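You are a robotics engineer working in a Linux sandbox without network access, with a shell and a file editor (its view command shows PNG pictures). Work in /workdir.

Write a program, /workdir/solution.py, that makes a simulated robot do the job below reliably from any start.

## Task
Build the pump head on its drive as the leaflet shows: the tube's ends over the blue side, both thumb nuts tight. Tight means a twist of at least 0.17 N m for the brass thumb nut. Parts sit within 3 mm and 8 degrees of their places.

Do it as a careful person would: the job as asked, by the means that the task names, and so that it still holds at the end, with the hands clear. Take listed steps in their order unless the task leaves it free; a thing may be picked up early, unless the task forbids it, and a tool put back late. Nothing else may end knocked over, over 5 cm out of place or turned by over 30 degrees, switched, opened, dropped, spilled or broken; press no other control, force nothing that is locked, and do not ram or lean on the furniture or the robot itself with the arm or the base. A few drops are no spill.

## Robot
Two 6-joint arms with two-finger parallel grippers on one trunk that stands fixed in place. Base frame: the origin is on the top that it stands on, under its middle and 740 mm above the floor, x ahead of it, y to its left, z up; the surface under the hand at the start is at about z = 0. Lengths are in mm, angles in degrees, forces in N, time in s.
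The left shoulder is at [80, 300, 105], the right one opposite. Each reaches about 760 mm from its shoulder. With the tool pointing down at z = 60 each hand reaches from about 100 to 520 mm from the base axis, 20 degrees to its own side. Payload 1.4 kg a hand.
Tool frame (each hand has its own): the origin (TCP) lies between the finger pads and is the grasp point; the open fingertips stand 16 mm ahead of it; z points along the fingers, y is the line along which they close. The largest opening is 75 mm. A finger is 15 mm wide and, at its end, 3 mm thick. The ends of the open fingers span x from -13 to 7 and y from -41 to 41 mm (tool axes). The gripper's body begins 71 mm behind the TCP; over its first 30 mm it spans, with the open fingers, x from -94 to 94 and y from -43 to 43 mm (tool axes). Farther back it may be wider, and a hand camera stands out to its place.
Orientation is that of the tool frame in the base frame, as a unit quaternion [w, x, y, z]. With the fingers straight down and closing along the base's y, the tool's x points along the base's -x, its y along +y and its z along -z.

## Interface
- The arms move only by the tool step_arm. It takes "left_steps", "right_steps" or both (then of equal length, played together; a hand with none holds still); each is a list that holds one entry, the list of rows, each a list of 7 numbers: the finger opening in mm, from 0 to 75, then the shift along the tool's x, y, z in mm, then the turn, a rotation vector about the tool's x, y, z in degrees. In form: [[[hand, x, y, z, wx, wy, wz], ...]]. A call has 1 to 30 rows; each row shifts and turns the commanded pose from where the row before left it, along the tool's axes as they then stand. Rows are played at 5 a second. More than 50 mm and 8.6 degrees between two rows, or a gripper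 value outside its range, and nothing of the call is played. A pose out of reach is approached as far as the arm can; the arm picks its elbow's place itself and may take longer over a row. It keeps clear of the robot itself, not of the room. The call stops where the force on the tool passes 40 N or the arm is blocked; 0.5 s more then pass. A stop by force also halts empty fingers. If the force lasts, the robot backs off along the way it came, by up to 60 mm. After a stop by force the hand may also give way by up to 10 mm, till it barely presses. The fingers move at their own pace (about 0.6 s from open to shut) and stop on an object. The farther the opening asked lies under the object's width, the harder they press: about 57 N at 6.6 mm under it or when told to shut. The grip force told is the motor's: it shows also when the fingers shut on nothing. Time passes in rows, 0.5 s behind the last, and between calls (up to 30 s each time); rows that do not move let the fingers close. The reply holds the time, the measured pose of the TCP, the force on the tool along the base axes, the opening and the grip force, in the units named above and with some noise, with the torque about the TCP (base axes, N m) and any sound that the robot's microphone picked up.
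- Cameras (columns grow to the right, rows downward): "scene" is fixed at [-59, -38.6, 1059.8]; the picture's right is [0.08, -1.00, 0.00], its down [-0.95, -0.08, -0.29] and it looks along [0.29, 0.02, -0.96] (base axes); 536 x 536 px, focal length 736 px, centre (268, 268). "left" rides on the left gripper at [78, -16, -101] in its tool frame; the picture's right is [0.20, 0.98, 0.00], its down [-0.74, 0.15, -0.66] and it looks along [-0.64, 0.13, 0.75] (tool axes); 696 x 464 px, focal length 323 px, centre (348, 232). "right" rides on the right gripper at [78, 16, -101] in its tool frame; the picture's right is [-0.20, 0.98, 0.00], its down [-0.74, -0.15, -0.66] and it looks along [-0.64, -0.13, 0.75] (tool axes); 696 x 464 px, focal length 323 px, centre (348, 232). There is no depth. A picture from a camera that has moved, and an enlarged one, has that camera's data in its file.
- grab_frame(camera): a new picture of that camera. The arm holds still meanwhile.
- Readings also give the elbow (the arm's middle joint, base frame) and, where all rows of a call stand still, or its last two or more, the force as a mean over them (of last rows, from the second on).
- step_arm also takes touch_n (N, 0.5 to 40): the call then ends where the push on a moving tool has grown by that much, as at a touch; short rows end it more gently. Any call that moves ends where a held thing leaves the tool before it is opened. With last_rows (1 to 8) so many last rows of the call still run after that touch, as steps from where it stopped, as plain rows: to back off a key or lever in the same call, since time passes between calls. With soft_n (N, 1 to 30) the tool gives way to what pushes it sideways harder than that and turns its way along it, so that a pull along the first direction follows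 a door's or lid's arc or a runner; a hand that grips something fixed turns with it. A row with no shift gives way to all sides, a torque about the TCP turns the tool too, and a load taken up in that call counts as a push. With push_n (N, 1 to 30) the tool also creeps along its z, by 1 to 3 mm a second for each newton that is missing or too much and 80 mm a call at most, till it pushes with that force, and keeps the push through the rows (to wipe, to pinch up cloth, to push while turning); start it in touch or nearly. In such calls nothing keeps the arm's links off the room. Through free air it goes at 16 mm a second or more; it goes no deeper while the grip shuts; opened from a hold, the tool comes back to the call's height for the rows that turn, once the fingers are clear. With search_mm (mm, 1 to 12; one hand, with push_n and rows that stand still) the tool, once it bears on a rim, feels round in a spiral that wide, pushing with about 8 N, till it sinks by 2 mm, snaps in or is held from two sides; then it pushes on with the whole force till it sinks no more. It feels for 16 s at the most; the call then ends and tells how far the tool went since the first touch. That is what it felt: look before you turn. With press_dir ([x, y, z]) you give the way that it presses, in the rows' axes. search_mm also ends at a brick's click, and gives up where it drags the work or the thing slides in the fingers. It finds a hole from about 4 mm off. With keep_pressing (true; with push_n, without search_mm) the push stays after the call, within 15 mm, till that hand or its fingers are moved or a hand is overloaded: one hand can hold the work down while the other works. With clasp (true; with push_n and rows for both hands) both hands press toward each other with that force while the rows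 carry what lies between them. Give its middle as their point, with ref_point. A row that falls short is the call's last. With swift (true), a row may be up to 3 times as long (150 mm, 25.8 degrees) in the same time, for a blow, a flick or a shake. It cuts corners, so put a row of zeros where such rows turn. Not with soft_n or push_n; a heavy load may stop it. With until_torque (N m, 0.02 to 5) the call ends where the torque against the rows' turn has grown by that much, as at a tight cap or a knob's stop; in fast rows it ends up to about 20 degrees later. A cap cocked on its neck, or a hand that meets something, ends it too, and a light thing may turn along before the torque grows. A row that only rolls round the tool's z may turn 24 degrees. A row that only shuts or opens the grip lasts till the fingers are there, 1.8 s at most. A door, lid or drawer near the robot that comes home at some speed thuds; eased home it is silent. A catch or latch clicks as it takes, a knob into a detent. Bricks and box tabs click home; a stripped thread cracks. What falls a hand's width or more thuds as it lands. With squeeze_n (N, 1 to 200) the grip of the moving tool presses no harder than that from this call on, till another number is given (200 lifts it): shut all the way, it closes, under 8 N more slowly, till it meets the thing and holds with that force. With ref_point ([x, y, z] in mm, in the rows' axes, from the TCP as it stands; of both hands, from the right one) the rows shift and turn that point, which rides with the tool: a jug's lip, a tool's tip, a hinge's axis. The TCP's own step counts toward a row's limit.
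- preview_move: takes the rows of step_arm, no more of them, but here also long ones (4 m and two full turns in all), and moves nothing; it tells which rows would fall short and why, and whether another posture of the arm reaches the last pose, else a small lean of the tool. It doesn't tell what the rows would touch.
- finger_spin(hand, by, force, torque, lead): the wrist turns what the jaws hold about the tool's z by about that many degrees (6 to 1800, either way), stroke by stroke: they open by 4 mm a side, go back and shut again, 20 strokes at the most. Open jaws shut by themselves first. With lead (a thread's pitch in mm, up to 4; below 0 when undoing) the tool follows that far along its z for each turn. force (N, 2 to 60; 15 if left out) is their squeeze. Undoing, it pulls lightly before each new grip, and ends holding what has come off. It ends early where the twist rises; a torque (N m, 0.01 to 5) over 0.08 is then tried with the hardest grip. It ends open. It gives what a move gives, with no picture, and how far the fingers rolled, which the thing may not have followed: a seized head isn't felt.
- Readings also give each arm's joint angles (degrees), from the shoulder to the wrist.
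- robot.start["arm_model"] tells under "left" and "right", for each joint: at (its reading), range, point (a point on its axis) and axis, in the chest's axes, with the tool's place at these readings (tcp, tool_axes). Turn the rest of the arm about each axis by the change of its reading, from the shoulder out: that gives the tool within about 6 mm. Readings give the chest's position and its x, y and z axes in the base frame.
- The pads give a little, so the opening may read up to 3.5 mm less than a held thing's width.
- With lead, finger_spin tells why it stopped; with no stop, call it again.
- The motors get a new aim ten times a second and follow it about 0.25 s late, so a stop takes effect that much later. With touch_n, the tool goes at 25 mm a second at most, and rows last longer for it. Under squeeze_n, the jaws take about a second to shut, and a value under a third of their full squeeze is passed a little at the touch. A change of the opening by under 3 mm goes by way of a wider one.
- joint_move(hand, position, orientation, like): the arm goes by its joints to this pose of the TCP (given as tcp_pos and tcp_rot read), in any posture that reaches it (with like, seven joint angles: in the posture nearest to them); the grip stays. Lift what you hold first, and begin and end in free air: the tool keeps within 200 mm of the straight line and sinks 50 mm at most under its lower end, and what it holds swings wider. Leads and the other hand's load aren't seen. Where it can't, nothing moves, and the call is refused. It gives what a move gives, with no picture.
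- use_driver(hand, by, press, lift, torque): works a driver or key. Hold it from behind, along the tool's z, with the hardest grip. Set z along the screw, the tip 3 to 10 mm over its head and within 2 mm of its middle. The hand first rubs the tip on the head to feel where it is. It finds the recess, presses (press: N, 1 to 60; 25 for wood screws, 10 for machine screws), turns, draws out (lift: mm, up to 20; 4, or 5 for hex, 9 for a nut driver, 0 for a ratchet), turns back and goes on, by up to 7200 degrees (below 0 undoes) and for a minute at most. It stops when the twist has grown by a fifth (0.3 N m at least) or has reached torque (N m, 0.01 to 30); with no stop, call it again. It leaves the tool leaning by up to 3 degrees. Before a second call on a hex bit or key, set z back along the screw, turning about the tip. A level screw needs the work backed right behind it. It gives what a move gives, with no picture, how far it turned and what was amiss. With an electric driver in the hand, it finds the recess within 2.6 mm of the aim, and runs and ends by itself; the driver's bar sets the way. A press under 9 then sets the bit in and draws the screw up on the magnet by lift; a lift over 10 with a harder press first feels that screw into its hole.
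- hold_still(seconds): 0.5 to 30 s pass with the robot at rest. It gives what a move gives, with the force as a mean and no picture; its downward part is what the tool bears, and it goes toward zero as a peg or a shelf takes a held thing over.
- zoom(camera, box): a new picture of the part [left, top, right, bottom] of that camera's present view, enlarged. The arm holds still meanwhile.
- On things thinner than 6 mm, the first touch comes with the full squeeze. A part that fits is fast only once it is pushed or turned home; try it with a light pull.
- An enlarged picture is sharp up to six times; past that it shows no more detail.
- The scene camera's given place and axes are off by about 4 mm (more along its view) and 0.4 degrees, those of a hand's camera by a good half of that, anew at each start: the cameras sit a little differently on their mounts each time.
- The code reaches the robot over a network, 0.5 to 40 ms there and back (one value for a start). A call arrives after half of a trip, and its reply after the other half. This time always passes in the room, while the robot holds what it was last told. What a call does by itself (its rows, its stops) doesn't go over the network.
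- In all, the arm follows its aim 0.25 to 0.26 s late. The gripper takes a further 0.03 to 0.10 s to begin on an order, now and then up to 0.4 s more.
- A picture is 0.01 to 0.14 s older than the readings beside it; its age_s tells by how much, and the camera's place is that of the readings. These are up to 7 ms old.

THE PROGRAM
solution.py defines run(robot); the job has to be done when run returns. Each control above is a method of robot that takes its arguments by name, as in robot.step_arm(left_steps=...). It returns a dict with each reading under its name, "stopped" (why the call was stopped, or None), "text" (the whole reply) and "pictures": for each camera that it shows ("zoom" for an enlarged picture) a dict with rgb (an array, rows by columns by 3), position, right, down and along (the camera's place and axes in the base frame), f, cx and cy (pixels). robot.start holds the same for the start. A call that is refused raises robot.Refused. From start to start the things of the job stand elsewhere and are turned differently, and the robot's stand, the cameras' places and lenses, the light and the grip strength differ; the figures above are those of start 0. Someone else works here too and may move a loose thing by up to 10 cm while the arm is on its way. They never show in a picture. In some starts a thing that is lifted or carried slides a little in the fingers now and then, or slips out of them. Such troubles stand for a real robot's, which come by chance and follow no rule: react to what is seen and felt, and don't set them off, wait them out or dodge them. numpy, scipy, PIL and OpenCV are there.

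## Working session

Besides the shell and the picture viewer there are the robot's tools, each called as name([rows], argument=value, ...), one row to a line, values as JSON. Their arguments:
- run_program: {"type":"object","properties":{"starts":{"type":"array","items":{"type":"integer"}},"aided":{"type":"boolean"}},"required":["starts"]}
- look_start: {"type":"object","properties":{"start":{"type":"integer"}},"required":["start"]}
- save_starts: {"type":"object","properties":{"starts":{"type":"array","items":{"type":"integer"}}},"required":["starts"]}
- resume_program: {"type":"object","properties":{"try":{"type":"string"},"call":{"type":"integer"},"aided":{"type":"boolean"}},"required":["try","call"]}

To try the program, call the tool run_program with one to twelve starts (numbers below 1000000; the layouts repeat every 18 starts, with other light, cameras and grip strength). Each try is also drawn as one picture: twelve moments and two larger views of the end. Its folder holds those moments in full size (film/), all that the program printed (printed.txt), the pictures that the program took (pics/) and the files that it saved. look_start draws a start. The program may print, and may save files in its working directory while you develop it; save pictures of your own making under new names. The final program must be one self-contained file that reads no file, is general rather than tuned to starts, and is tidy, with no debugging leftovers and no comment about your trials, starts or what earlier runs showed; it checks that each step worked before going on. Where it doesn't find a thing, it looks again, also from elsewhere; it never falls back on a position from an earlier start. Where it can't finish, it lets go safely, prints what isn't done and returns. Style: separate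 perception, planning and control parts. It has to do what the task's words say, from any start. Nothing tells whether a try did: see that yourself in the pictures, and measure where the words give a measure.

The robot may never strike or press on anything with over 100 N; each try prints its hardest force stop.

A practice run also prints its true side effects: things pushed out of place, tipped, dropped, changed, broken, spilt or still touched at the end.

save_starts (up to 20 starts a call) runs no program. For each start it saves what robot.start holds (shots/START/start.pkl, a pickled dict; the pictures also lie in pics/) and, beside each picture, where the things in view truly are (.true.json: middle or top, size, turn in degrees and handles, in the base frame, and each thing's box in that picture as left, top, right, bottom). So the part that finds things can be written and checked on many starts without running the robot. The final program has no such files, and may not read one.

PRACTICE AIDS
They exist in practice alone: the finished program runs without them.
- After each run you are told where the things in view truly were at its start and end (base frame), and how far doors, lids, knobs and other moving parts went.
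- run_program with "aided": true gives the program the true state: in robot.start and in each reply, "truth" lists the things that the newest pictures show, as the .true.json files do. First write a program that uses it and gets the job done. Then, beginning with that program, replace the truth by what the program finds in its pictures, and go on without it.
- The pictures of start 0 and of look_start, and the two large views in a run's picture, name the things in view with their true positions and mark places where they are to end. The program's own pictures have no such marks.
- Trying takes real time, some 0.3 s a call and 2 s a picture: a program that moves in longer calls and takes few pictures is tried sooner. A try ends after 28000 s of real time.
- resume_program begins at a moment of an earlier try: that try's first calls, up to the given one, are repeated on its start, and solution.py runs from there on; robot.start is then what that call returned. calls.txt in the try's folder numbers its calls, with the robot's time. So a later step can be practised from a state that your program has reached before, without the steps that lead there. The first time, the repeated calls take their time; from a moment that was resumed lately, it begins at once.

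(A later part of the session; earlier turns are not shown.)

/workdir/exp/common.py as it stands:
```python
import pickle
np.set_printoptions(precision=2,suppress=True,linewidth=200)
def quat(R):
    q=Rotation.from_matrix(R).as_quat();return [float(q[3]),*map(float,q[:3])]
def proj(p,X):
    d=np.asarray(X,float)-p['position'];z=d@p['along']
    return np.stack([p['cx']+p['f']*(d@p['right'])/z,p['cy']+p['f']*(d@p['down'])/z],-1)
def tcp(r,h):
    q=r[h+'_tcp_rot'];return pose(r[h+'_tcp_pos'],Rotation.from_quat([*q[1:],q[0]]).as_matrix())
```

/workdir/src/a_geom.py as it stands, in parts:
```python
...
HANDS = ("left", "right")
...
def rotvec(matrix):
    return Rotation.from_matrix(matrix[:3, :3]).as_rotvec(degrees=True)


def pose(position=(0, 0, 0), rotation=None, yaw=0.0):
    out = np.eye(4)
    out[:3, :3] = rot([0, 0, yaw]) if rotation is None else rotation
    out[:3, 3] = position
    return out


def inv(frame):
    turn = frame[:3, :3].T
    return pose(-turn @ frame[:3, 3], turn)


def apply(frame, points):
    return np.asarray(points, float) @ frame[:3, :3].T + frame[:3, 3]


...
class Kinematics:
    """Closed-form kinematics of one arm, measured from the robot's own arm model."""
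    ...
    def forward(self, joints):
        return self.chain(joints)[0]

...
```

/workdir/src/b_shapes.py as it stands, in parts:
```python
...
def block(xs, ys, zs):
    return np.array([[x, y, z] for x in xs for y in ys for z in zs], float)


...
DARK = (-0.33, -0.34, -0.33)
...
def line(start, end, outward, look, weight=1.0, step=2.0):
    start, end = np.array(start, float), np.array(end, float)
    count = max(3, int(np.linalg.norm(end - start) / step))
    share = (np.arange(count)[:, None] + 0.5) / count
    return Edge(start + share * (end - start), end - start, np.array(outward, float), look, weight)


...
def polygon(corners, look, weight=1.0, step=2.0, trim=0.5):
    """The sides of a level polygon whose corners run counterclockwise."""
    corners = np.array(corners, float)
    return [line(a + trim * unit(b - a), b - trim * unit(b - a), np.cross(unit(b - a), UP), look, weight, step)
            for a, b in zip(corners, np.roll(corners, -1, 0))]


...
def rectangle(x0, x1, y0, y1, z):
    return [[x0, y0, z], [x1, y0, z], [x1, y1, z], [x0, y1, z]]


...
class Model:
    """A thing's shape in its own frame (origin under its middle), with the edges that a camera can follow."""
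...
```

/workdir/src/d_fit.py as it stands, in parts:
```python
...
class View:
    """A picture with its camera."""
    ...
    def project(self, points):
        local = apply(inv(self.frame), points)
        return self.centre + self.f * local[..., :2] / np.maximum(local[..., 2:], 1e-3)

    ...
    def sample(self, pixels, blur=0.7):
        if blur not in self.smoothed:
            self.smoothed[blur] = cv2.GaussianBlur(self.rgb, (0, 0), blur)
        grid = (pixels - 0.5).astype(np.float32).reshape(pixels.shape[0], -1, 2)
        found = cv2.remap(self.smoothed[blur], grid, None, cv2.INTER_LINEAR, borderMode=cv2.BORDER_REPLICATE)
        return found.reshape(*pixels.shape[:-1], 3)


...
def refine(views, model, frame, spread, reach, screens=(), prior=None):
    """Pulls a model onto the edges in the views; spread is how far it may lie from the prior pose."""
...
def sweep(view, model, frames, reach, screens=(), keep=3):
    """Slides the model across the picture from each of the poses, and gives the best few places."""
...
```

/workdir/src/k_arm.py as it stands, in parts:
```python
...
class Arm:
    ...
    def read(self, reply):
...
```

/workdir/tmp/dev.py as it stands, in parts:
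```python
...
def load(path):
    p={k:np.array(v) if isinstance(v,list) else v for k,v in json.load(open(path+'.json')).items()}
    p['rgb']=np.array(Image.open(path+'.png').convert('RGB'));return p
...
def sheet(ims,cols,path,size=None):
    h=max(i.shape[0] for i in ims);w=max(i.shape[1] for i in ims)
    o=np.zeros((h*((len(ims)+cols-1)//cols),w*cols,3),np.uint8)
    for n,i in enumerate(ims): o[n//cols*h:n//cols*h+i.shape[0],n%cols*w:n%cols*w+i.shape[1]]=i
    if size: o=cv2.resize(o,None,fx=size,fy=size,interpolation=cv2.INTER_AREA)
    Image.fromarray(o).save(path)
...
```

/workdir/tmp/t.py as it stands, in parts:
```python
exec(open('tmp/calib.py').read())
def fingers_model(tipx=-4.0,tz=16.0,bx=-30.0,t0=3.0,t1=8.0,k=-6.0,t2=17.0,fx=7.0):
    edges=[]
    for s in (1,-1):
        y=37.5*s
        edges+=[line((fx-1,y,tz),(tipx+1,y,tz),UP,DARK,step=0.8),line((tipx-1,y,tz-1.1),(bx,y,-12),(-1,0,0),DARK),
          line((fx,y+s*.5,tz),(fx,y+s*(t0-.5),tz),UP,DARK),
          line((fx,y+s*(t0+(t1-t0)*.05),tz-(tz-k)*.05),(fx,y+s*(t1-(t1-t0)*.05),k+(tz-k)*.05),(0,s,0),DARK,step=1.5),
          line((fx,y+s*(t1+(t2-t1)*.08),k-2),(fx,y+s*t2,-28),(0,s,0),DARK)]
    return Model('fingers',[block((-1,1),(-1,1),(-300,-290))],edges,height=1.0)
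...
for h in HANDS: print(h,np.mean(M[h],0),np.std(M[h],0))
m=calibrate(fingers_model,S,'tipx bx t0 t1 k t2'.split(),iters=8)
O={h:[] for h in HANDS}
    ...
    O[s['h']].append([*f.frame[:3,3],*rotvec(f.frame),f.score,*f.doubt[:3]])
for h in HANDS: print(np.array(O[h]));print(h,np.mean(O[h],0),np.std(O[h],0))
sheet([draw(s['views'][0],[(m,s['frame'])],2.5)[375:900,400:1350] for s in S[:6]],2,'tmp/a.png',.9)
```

View /workdir/tmp/a.png

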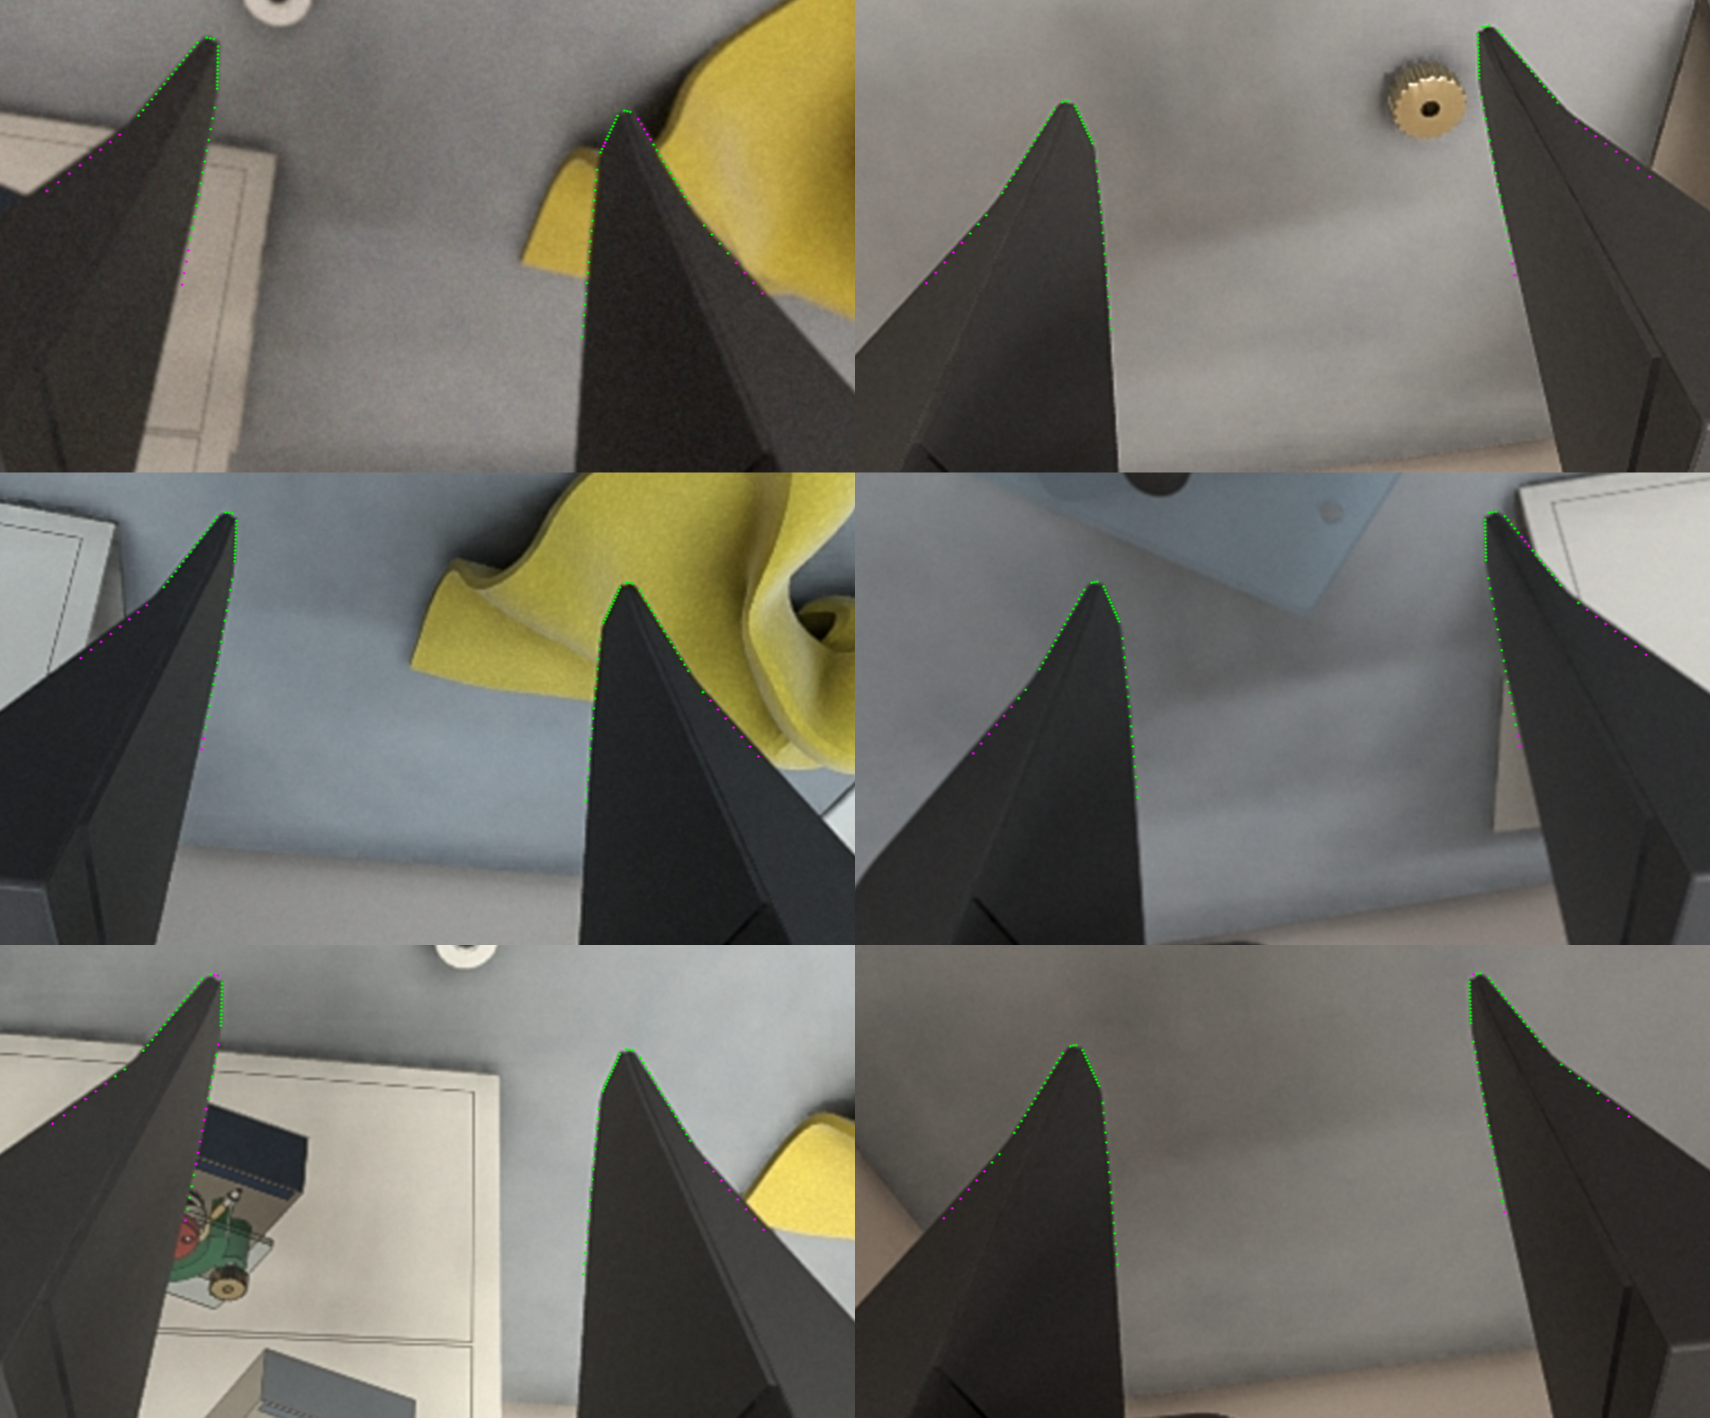

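```bash
cd /workdir; sed -i 's/d\*1.3/d/; s/x\*1.3/x*1.0/' tmp/calib.py; python3 - <<'EOF'
s=open('tmp/t.py').read()
s=s.replace("""step=1.5),
          line((fx,y+s*(t1+(t2-t1)*.08),k-2),(fx,y+s*t2,-28),(0,s,0),DARK)]""","step=1.5)]").replace("'tipx bx t0 t1 k t2'","'tipx bx t0 t1'").replace("print(np.array(O[h]));","").replace("bx=-30.0","bx=-22.0").replace("(bx,y,-12)","(bx,y,-5)").replace("t1=8.0","t1=6.3")
s+="""
L=pickle.load(open('runs/010_start6/log.pkl','rb'))
for h in HANDS:
    C=np.array([[*(inv(l['at'])@View(l['full']).frame)[:3,3],*rotvec(inv(l['at'])@View(l['full']).frame)] for l in L if l['hand']==h]);print(h,C.mean(0),C.std(0),M[h][6])
"""
open('tmp/t.py','w').write(s)
EOF
python3 tmp/t.py
```

```text
left [  78.1   -16.08 -100.77  -34.34  -27.94   74.75  322.9 ] [0.95 0.63 0.32 0.07 0.08 0.06 0.  ]
right [  78.21   16.32 -100.64  -29.5   -36.19   96.83  322.9 ] [1.05 1.02 0.19 0.09 0.09 0.06 0.  ]
fingers_model tipx=-4.33±0.17 bx=-22.35±0.42 t0=2.79±0.05 t1=6.44±0.19 scores [0.92 1.   1.   0.98 0.91 1.   1.   1.   0.98 0.97 1.   0.92 1.   1.   1.   1.   1.   1.   1.   1.   0.96 1.   1.   1.   1.   1.   1.   1.   0.97 1.   1.   1.   0.99 1.   1.   0.99]
   per edge 0:0.00/1.0 1:-0.01/1.0 2:-0.01/1.0 3:0.00/1.0 4:0.01/1.0 5:-0.00/1.0 6:-0.01/1.0 7:0.01/1.0
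left [-0.21  0.08 -1.69 -0.03 -0.02  0.02  0.98  0.2   0.13  0.37] [1.83 0.95 2.54 0.07 0.01 0.07 0.03 0.01 0.   0.02]
right [-1.61 -0.55  0.43 -0.01 -0.03  0.02  0.99  0.21  0.13  0.38] [3.37 1.64 2.67 0.05 0.   0.05 0.02 0.01 0.   0.02]
left [  78.45  -16.06 -100.83  -34.34  -28.     74.68] [0.59 0.67 0.2  0.05 0.05 0.06] [np.float64(78.55910268075877), np.float64(-15.562565969062803), np.float64(-101.10501434870862), np.float64(-34.29335592267324), np.float64(-27.925762292128297), np.float64(74.67219406043203), 322.9]
right [  78.93   16.51 -100.72  -29.38  -36.25   96.82] [0.43 1.05 0.21 0.08 0.05 0.06] [np.float64(79.21011900179661), np.float64(16.136930647436543), np.float64(-100.59531061138506), np.float64(-29.428003644514224), np.float64(-36.206591396902255), np.float64(96.86314188232456), 322.9]
```

```bash
cd /workdir; cat > tmp/t2.py <<'EOF'
exec(open('tmp/dev.py').read())
L=pickle.load(open('runs/006_start3/log.pkl','rb'))
d=pickle.load(open('shots/3/start.pkl','rb'))
K={h:Kinematics(d['arm_model'][h],np.array(d['chest position'])) for h in HANDS}
for n,h,r,p,z in L:
    T=tcp(r,h);C=View(p).frame;Z=View(z).frame;F=K[h].forward(np.delete(r[h+'_joint angles'],2))
    print(f'{n:7}{h:6}','cam in tcp',(inv(T)@C)[:3,3],'cam in FK',(inv(F)@C)[:3,3],'tcp-FK',T[:3,3]-F[:3,3],rotvec(inv(F)@T),'zoom-cam',Z[:3,3]-C[:3,3])
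print(L[0][2]['text']);print({k:v for k,v in L[0][3].items() if k!='rgb'})
for s in range(18):
    d=pickle.load(open(f'shots/{s}/start.pkl','rb'))
    for h in HANDS[:1]:
        k=Kinematics(d['arm_model'][h],np.array(d['chest position']))
        T=tcp(d,h);C=View(d['pictures'][h]).frame;F=k.forward(np.delete(d[h+'_joint angles'],2))
        print(s,h,'cam in tcp',(inv(T)@C)[:3,3],'cam in FK',(inv(F)@C)[:3,3],'tcp-FK',T[:3,3]-F[:3,3],k.base,k.wrist,d['arm_model'][h]['at'],d['arm_model'][h]['tcp'])
EOF
python3 tmp/t2.py; grep -A10 -m1 settle runs/010_start6/printed.txt
```

```text
rotor  left   cam in tcp [  77.61  -15.51 -101.07] cam in FK [  77.64  -15.69 -101.04] tcp-FK [-0.11 -0.48 -0.13] [0.1  0.06 0.1 ] zoom-cam [-0.1  0.   0. ]
disc   left   cam in tcp [  77.2   -15.51 -100.83] cam in FK [  77.21  -15.81 -100.97] tcp-FK [ 0.11 -0.39  0.22] [ 0.05 -0.07 -0.01] zoom-cam [0.1 0.  0. ]
roller left   cam in tcp [  78.53  -15.38 -100.48] cam in FK [  78.34  -15.6  -100.6 ] tcp-FK [-0.07 -0.12  0.03] [ 0.03  0.05 -0.11] zoom-cam [-0.1  0.  -0.1]
drive  left   cam in tcp [  77.75  -15.34 -100.83] cam in FK [  77.61  -15.56 -100.9 ] tcp-FK [-0.12 -0.5   0.13] [ 0.1  -0.06  0.04] zoom-cam [0. 0. 0.]
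drive2 left   cam in tcp [  79.11  -16.04 -100.76] cam in FK [  79.37  -15.8  -100.8 ] tcp-FK [ 0.15  0.25 -0.01] [0.11 0.02 0.02] zoom-cam [ 0.   0.  -0.1]
drive3 left   cam in tcp [  77.06  -16.15 -100.91] cam in FK [  77.35  -16.46 -101.17] tcp-FK [ 0.22 -0.55  0.29] [ 0.15 -0.07 -0.01] zoom-cam [0. 0. 0.]
track  left   cam in tcp [  78.45  -15.51 -100.66] cam in FK [  78.35  -15.48 -100.76] tcp-FK [-0.06 -0.27  0.15] [ 0.01 -0.03  0.14] zoom-cam [0. 0. 0.]
nut    right  cam in tcp [  78.41   17.51 -100.47] cam in FK [  78.61   17.42 -100.26] tcp-FK [-0.22 -0.09 -0.23] [ 0.01  0.01 -0.  ] zoom-cam [0. 0. 0.]
grip75 left   cam in tcp [  77.92  -14.99 -101.04] cam in FK [  77.99  -15.22 -100.71] tcp-FK [-0.04 -0.03 -0.25] [-0.12 -0.03  0.01] zoom-cam [0. 0. 0.]
grip50 left   cam in tcp [  78.06  -15.01 -100.91] cam in FK [  77.79  -15.42 -100.85] tcp-FK [-0.03 -0.56  0.04] [-0.01 -0.06  0.01] zoom-cam [0. 0. 0.]
grip18 left   cam in tcp [  78.16  -14.97 -101.02] cam in FK [  77.95  -15.4  -100.81] tcp-FK [ 0.03 -0.52 -0.04] [-0.06 -0.11  0.01] zoom-cam [0. 0. 0.]
grip0  left   cam in tcp [  78.21  -15.07 -100.88] cam in FK [  77.95  -15.51 -100.72] tcp-FK [-0.16 -0.6  -0.11] [ 0.03 -0.03  0.02] zoom-cam [0. 0. 0.]
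grip75 right  cam in tcp [  78.28   17.66 -100.65] cam in FK [  78.3    17.29 -100.72] tcp-FK [ 0.11 -0.51  0.19] [ 0.09 -0.07 -0.02] zoom-cam [0. 0. 0.]
grip50 right  cam in tcp [  78.24   17.92 -100.71] cam in FK [  78.33   17.41 -100.84] tcp-FK [ 0.21 -0.27  0.32] [-0.1  -0.16 -0.03] zoom-cam [0. 0. 0.]
grip18 right  cam in tcp [  78.34   17.82 -100.71] cam in FK [  78.31   17.61 -100.37] tcp-FK [-0.   -0.2  -0.36] [ 0.02  0.02 -0.03] zoom-cam [0. 0. 0.]
grip0  right  cam in tcp [  78.54   17.61 -100.57] cam in FK [  78.49   17.53 -100.34] tcp-FK [-0.05  0.05 -0.33] [-0.05  0.06 -0.03] zoom-cam [0. 0. 0.]
time: 1.3
left_tcp_pos: [251.2, 328.7, 75.5]
left_tcp_rot: [-0.003, 0.0, 1.0, -0.002]
left_wrist_force: [2.1, -0.3, 0.2]
left_ft_torque: [-0.02, 0.02, 0.02]
left_grip_width: 75.0
left_grasp_force: 0.1
left_joint angles: [-7.1, -6.2, 0.0, 121.8, 64.7, 89.9, -7.0]
left_elbow: [52.0, 298.9, 368.0]
right_tcp_pos: [397.1, -295.5, 118.9]
right_tcp_rot: [-0.017, 0.0, 1.0, 0.003]
right_wrist_force: [0.1, 0.0, -0.2]
right_ft_torque: [0.0, -0.05, 0.02]
right_grip_width: 75.0
right_grasp_force: 0.0
right_joint angles: [0.5, 26.4, 0.0, 73.7, 81.8, 89.5, 0.5]
right_elbow: [196.9, -299.1, 341.1]
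chest position: [-0.0, 0.2, 105.0]
chest axes: [[1.0, 0.0, 0.0], [0.0, 1.0, 0.0], [0.0, 0.0, 1.0]]
{'position': array([174.2, 313.6, 177.1]), 'right': array([-0.2 ,  0.98, -0.  ]), 'down': array([0.74, 0.16, 0.65]), 'along': array([ 0.64,  0.13, -0.76]), 'f': 322.9, 'cx': 348.0, 'cy': 232.0, 'age_s': 0.021}
0 left cam in tcp [  77.08  -16.2  -100.89] cam in FK [  77.21  -16.15 -100.91] tcp-FK [-0.12  0.13  0.04] [ 59.9 300.1] [ -44.03    0.04 -166.27] [0.48, 25.39, 0.0, 76.51, 78.82, 89.71, 0.63] [398.2, 295.8, 7.0]
1 left cam in tcp [  79.21  -16.14 -100.72] cam in FK [  79.18  -16.47 -101.3 ] tcp-FK [ 0.08 -0.37  0.61] [ 60.  300.1] [ -44.      0.04 -166.33] [0.51, 25.26, 0.0, 75.18, 80.12, 89.65, 0.76] [398.1, 295.4, 13.5]
2 left cam in tcp [  78.48  -15.2  -100.67] cam in FK [  78.62  -15.38 -101.  ] tcp-FK [-0.16 -0.07  0.33] [ 60.1 300.2] [ -43.96   -0.01 -166.27] [0.45, 25.36, 0.0, 75.02, 80.47, 89.55, 0.72] [397.3, 295.5, 13.9]
3 left cam in tcp [  77.16  -15.46 -100.84] cam in FK [  77.38  -15.64 -100.57] tcp-FK [-0.1  -0.26 -0.18] [ 60.  300.2] [ -43.98   -0.07 -166.34] [0.52, 25.3, 0.0, 76.64, 79.16, 89.72, 0.6] [396.3, 295.7, 7.3]
4 left cam in tcp [  76.92  -16.22 -100.83] cam in FK [  77.11  -16.34 -100.68] tcp-FK [-0.34 -0.07 -0.25] [ 60.  299.9] [ -43.95    0.   -166.26] [0.44, 25.23, 0.0, 76.72, 78.89, 89.35, 0.47] [397.1, 295.2, 7.2]
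5 left cam in tcp [  77.25  -16.46 -100.8 ] cam in FK [  77.45  -15.96 -100.71] tcp-FK [-0.17  0.57 -0.06] [ 60.1 300. ] [ -44.01    0.06 -166.32] [0.56, 25.29, 0.0, 75.53, 79.99, 89.54, 0.68] [397.2, 294.8, 12.0]
6 left cam in tcp [  78.56  -15.56 -101.11] cam in FK [  78.55  -15.43 -101.27] tcp-FK [0.18 0.19 0.29] [ 59.9 300.1] [ -43.93    0.01 -166.21] [0.48, 25.26, 0.0, 76.48, 79.2, 89.43, 0.62] [396.8, 295.0, 8.2]
7 left cam in tcp [  79.26  -16.46 -100.76] cam in FK [  79.21  -16.59 -100.82] tcp-FK [ 0.17 -0.24  0.14] [ 59.9 300.1] [ -43.92   -0.08 -166.35] [0.52, 25.36, 0.0, 76.27, 79.41, 89.59, 0.59] [396.8, 295.3, 8.5]
8 left cam in tcp [  77.95  -15.26 -101.07] cam in FK [  78.11  -15.22 -100.89] tcp-FK [-0.3  -0.22 -0.32] [ 60.  300.1] [ -43.96    0.08 -166.29] [0.53, 25.25, 0.0, 76.22, 79.33, 89.51, 0.67] [397.3, 294.9, 9.2]
9 left cam in tcp [  77.35  -15.26 -100.76] cam in FK [  77.4   -15.42 -100.8 ] tcp-FK [-0.11  0.06  0.03] [ 60.1 299.9] [ -44.08    0.   -166.32] [0.48, 25.29, 0.0, 76.46, 79.14, 89.49, 0.54] [397.1, 295.3, 8.0]
10 left cam in tcp [  78.71  -17.11 -100.65] cam in FK [  78.83  -16.9  -100.68] tcp-FK [-0.1   0.38  0.06] [ 60. 300.] [ -43.96    0.03 -166.34] [0.56, 25.33, 0.0, 76.47, 78.83, 89.42, 0.52] [398.4, 294.6, 7.5]
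11 left cam in tcp [ 79.97 -16.09 -99.59] cam in FK [ 80.07 -15.95 -99.64] tcp-FK [-0.02  0.17  0.12] [ 60.  300.1] [ -44.06    0.05 -166.29] [0.46, 25.31, 0.0, 76.38, 79.5, 89.59, 0.64] [395.9, 295.6, 8.5]
12 left cam in tcp [  77.88  -15.2  -100.73] cam in FK [  77.57  -15.15 -100.75] tcp-FK [0.3  0.01 0.  ] [ 60.  299.8] [ -44.07    0.   -166.32] [0.53, 25.3, 0.0, 75.99, 79.46, 89.66, 0.7] [397.6, 295.3, 9.9]
13 left cam in tcp [  79.09  -15.9  -100.77] cam in FK [  79.34  -16.13 -100.66] tcp-FK [-0.32 -0.14 -0.14] [ 60.1 300.2] [ -43.99   -0.08 -166.32] [0.49, 25.29, 0.0, 76.65, 79.08, 89.49, 0.66] [396.6, 295.2, 7.3]
14 left cam in tcp [  77.    -16.9  -101.11] cam in FK [  77.15  -17.09 -101.21] tcp-FK [-0.04 -0.09  0.2 ] [ 60.  300.1] [ -43.96    0.05 -166.29] [0.49, 25.18, 0.0, 76.75, 79.01, 89.76, 0.64] [396.5, 295.9, 7.5]
15 left cam in tcp [  77.77  -17.14 -100.77] cam in FK [  77.43  -17.18 -100.79] tcp-FK [0.43 0.12 0.1 ] [ 60. 300.] [ -43.94    0.01 -166.24] [0.45, 25.2, 0.0, 77.66, 78.96, 89.95, 0.73] [393.0, 296.7, 4.1]
16 left cam in tcp [  79.25  -16.16 -100.9 ] cam in FK [  79.11  -16.07 -100.88] tcp-FK [ 0.16 -0.03 -0.03] [ 59.9 300.2] [ -44.02   -0.05 -166.3 ] [0.46, 25.33, 0.0, 76.27, 79.14, 89.54, 0.58] [397.9, 295.5, 8.5]
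17 left cam in tcp [  76.98  -16.71 -100.9 ] cam in FK [  76.89  -16.78 -100.68] tcp-FK [ 0.12 -0.14 -0.21] [ 60.  300.1] [ -44.01   -0.   -166.34] [0.51, 25.2, 0.0, 78.22, 77.15, 89.57, 0.69] [398.2, 295.2, 0.6]
   settle [-1.69 -0.18 -0.4 ] [ 0.05 -0.6   0.52 -0.33  0.61  0.24] seen [ 0.75 -0.17 -0.5 ] [-0.13 -0.14  0.12]
   settle [0.74 0.71 0.49] [ 0.31 -0.69  0.7  -0.53  0.69  0.65] seen [-0.29  0.37  0.08] [0.1  0.09 0.  ]
   settle [-0.15 -0.36 -0.24] [-0.02 -0.8   0.74 -0.57  0.26  0.15] seen [-0.38  0.2  -0.27] [0.09 0.02 0.01]
   settle [0.55 0.19 0.27] [ 0.2  -0.88  0.86 -0.65  0.41  0.39] seen [-0.2   0.13 -0.34] [-0.01 -0.05 -0.  ]
   settle [-0.19  0.56  0.1 ] [ 0.28 -0.43  0.53 -0.43  0.44  0.27] seen [-0.69 -0.13 -0.23] [-0.08  0.   -0.12]
   settle [ 0.22 -0.39  0.48] [ 0.26 -0.43  0.64 -0.45  0.38  0.06] seen [-0.26  0.23 -0.2 ] [-0.11 -0.03 -0.01]
   settle [ 0.33  0.37 -1.22] [ 0.48 -0.52  0.42 -0.24  0.64  0.65] seen [-0.33  0.08 -0.23] [ 0.07 -0.   -0.  ]
   settle [-1.15  0.05  0.61] [ 0.2  -0.15  0.28 -0.22  0.55  0.43] seen [-0.02  0.29 -0.02] [0.15 0.09 0.01]
   settle [ 1.09 -1.13 -0.38] [ 0.26 -0.68  0.61 -0.24  0.51  0.41] seen [-0.08  0.2  -0.21] [0.08 0.07 0.01]
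   settle [ 0.21 -0.12  0.47] [ 0.22 -1.16  1.1  -0.73  0.37  0.26] seen [-0.28  0.2  -0.2 ] [ 0.05 -0.01 -0.02]
drive left 0.89 [-4.99 -7.09 -0.  ] 2.2 [ 63.02 -10.45 107.68  82.99  82.8  -94.11]
```

```bash
cd /workdir; cat > tmp/t2.py <<'EOF'
exec(open('tmp/dev.py').read())
ims=[]
for name,z in (('rotor parts board',6),('rotor parts board',14),('pump housing board',6),('pump housing board',16)):
    st=[]
    for s in (0,1,2,3,5,6,8,10,12,13,15,16):
        d=pickle.load(open(f'shots/{s}/start.pkl','rb'));v=View(d['pictures']['scene'])
        t=[t for t in json.load(open(f'shots/{s}/pics/000_scene.true.json'))['things'] if t['name']==name][0]
        T=pose([*t['centre'][:2],0],yaw=t['yaw'])
        if s==0: print(t)
        sx,sy=t['size'][0]/2,t['size'][1]/2
        m=Model('b',[block((-sx,sx),(-sy,sy),(0,5.5))],polygon(rectangle(-sx,sx,-sy,sy,6),DARK,step=4,trim=10))
        c=sweep(v,m,[T],15);f=refine([v],m,c[0][1],[10,10,10,.3,.3,2],3)
        g=np.stack(np.meshgrid(np.arange(-140,140,.4),np.arange(140,-140,-.4)),-1);g=np.concatenate([g,np.full(g.shape[:2]+(1,),z)],-1)
        im=v.sample(v.project(apply(f.frame,g)),0.3);im=im/np.median(im[250:450,250:450],(0,1))*[70,80,95];st.append(im)
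    im=np.clip(np.median(st,0)*1.3,0,255).astype(np.uint8)
    for k in range(-120,121,20):
        p=int((k+140)/.4);cv2.line(im,(p,0),(p,12),(255,255,0));cv2.putText(im,str(k),(p-12,26),0,.4,(255,255,0));cv2.line(im,(0,700-p),(12,700-p),(255,255,0));cv2.putText(im,str(k),(14,704-p),0,.4,(255,255,0))
    ims.append(im)
sheet(ims,2,'tmp/a.png')
EOF
python3 tmp/t2.py
```

```text
{'name': 'rotor parts board', 'centre': [290.0, 274.0, 8.0], 'size': [190.0, 160.0, 15.0], 'yaw': -89.0, 'tilt': 0, 'foot_top_z': [0.0, 15.0], 'box': [14, 185, 148, 293]}
{'name': 'rotor parts board', 'centre': [290.0, 274.0, 8.0], 'size': [190.0, 160.0, 15.0], 'yaw': -89.0, 'tilt': 0, 'foot_top_z': [0.0, 15.0], 'box': [14, 185, 148, 293]}
{'name': 'pump housing board', 'centre': [269.0, -237.0, 8.0], 'size': [200.0, 250.0, 16.0], 'yaw': -99.0, 'tilt': 0, 'foot_top_z': [0.0, 16.0], 'box': [333, 191, 494, 373]}
{'name': 'pump housing board', 'centre': [269.0, -237.0, 8.0], 'size': [200.0, 250.0, 16.0], 'yaw': -99.0, 'tilt': 0, 'foot_top_z': [0.0, 16.0], 'box': [333, 191, 494, 373]}
```

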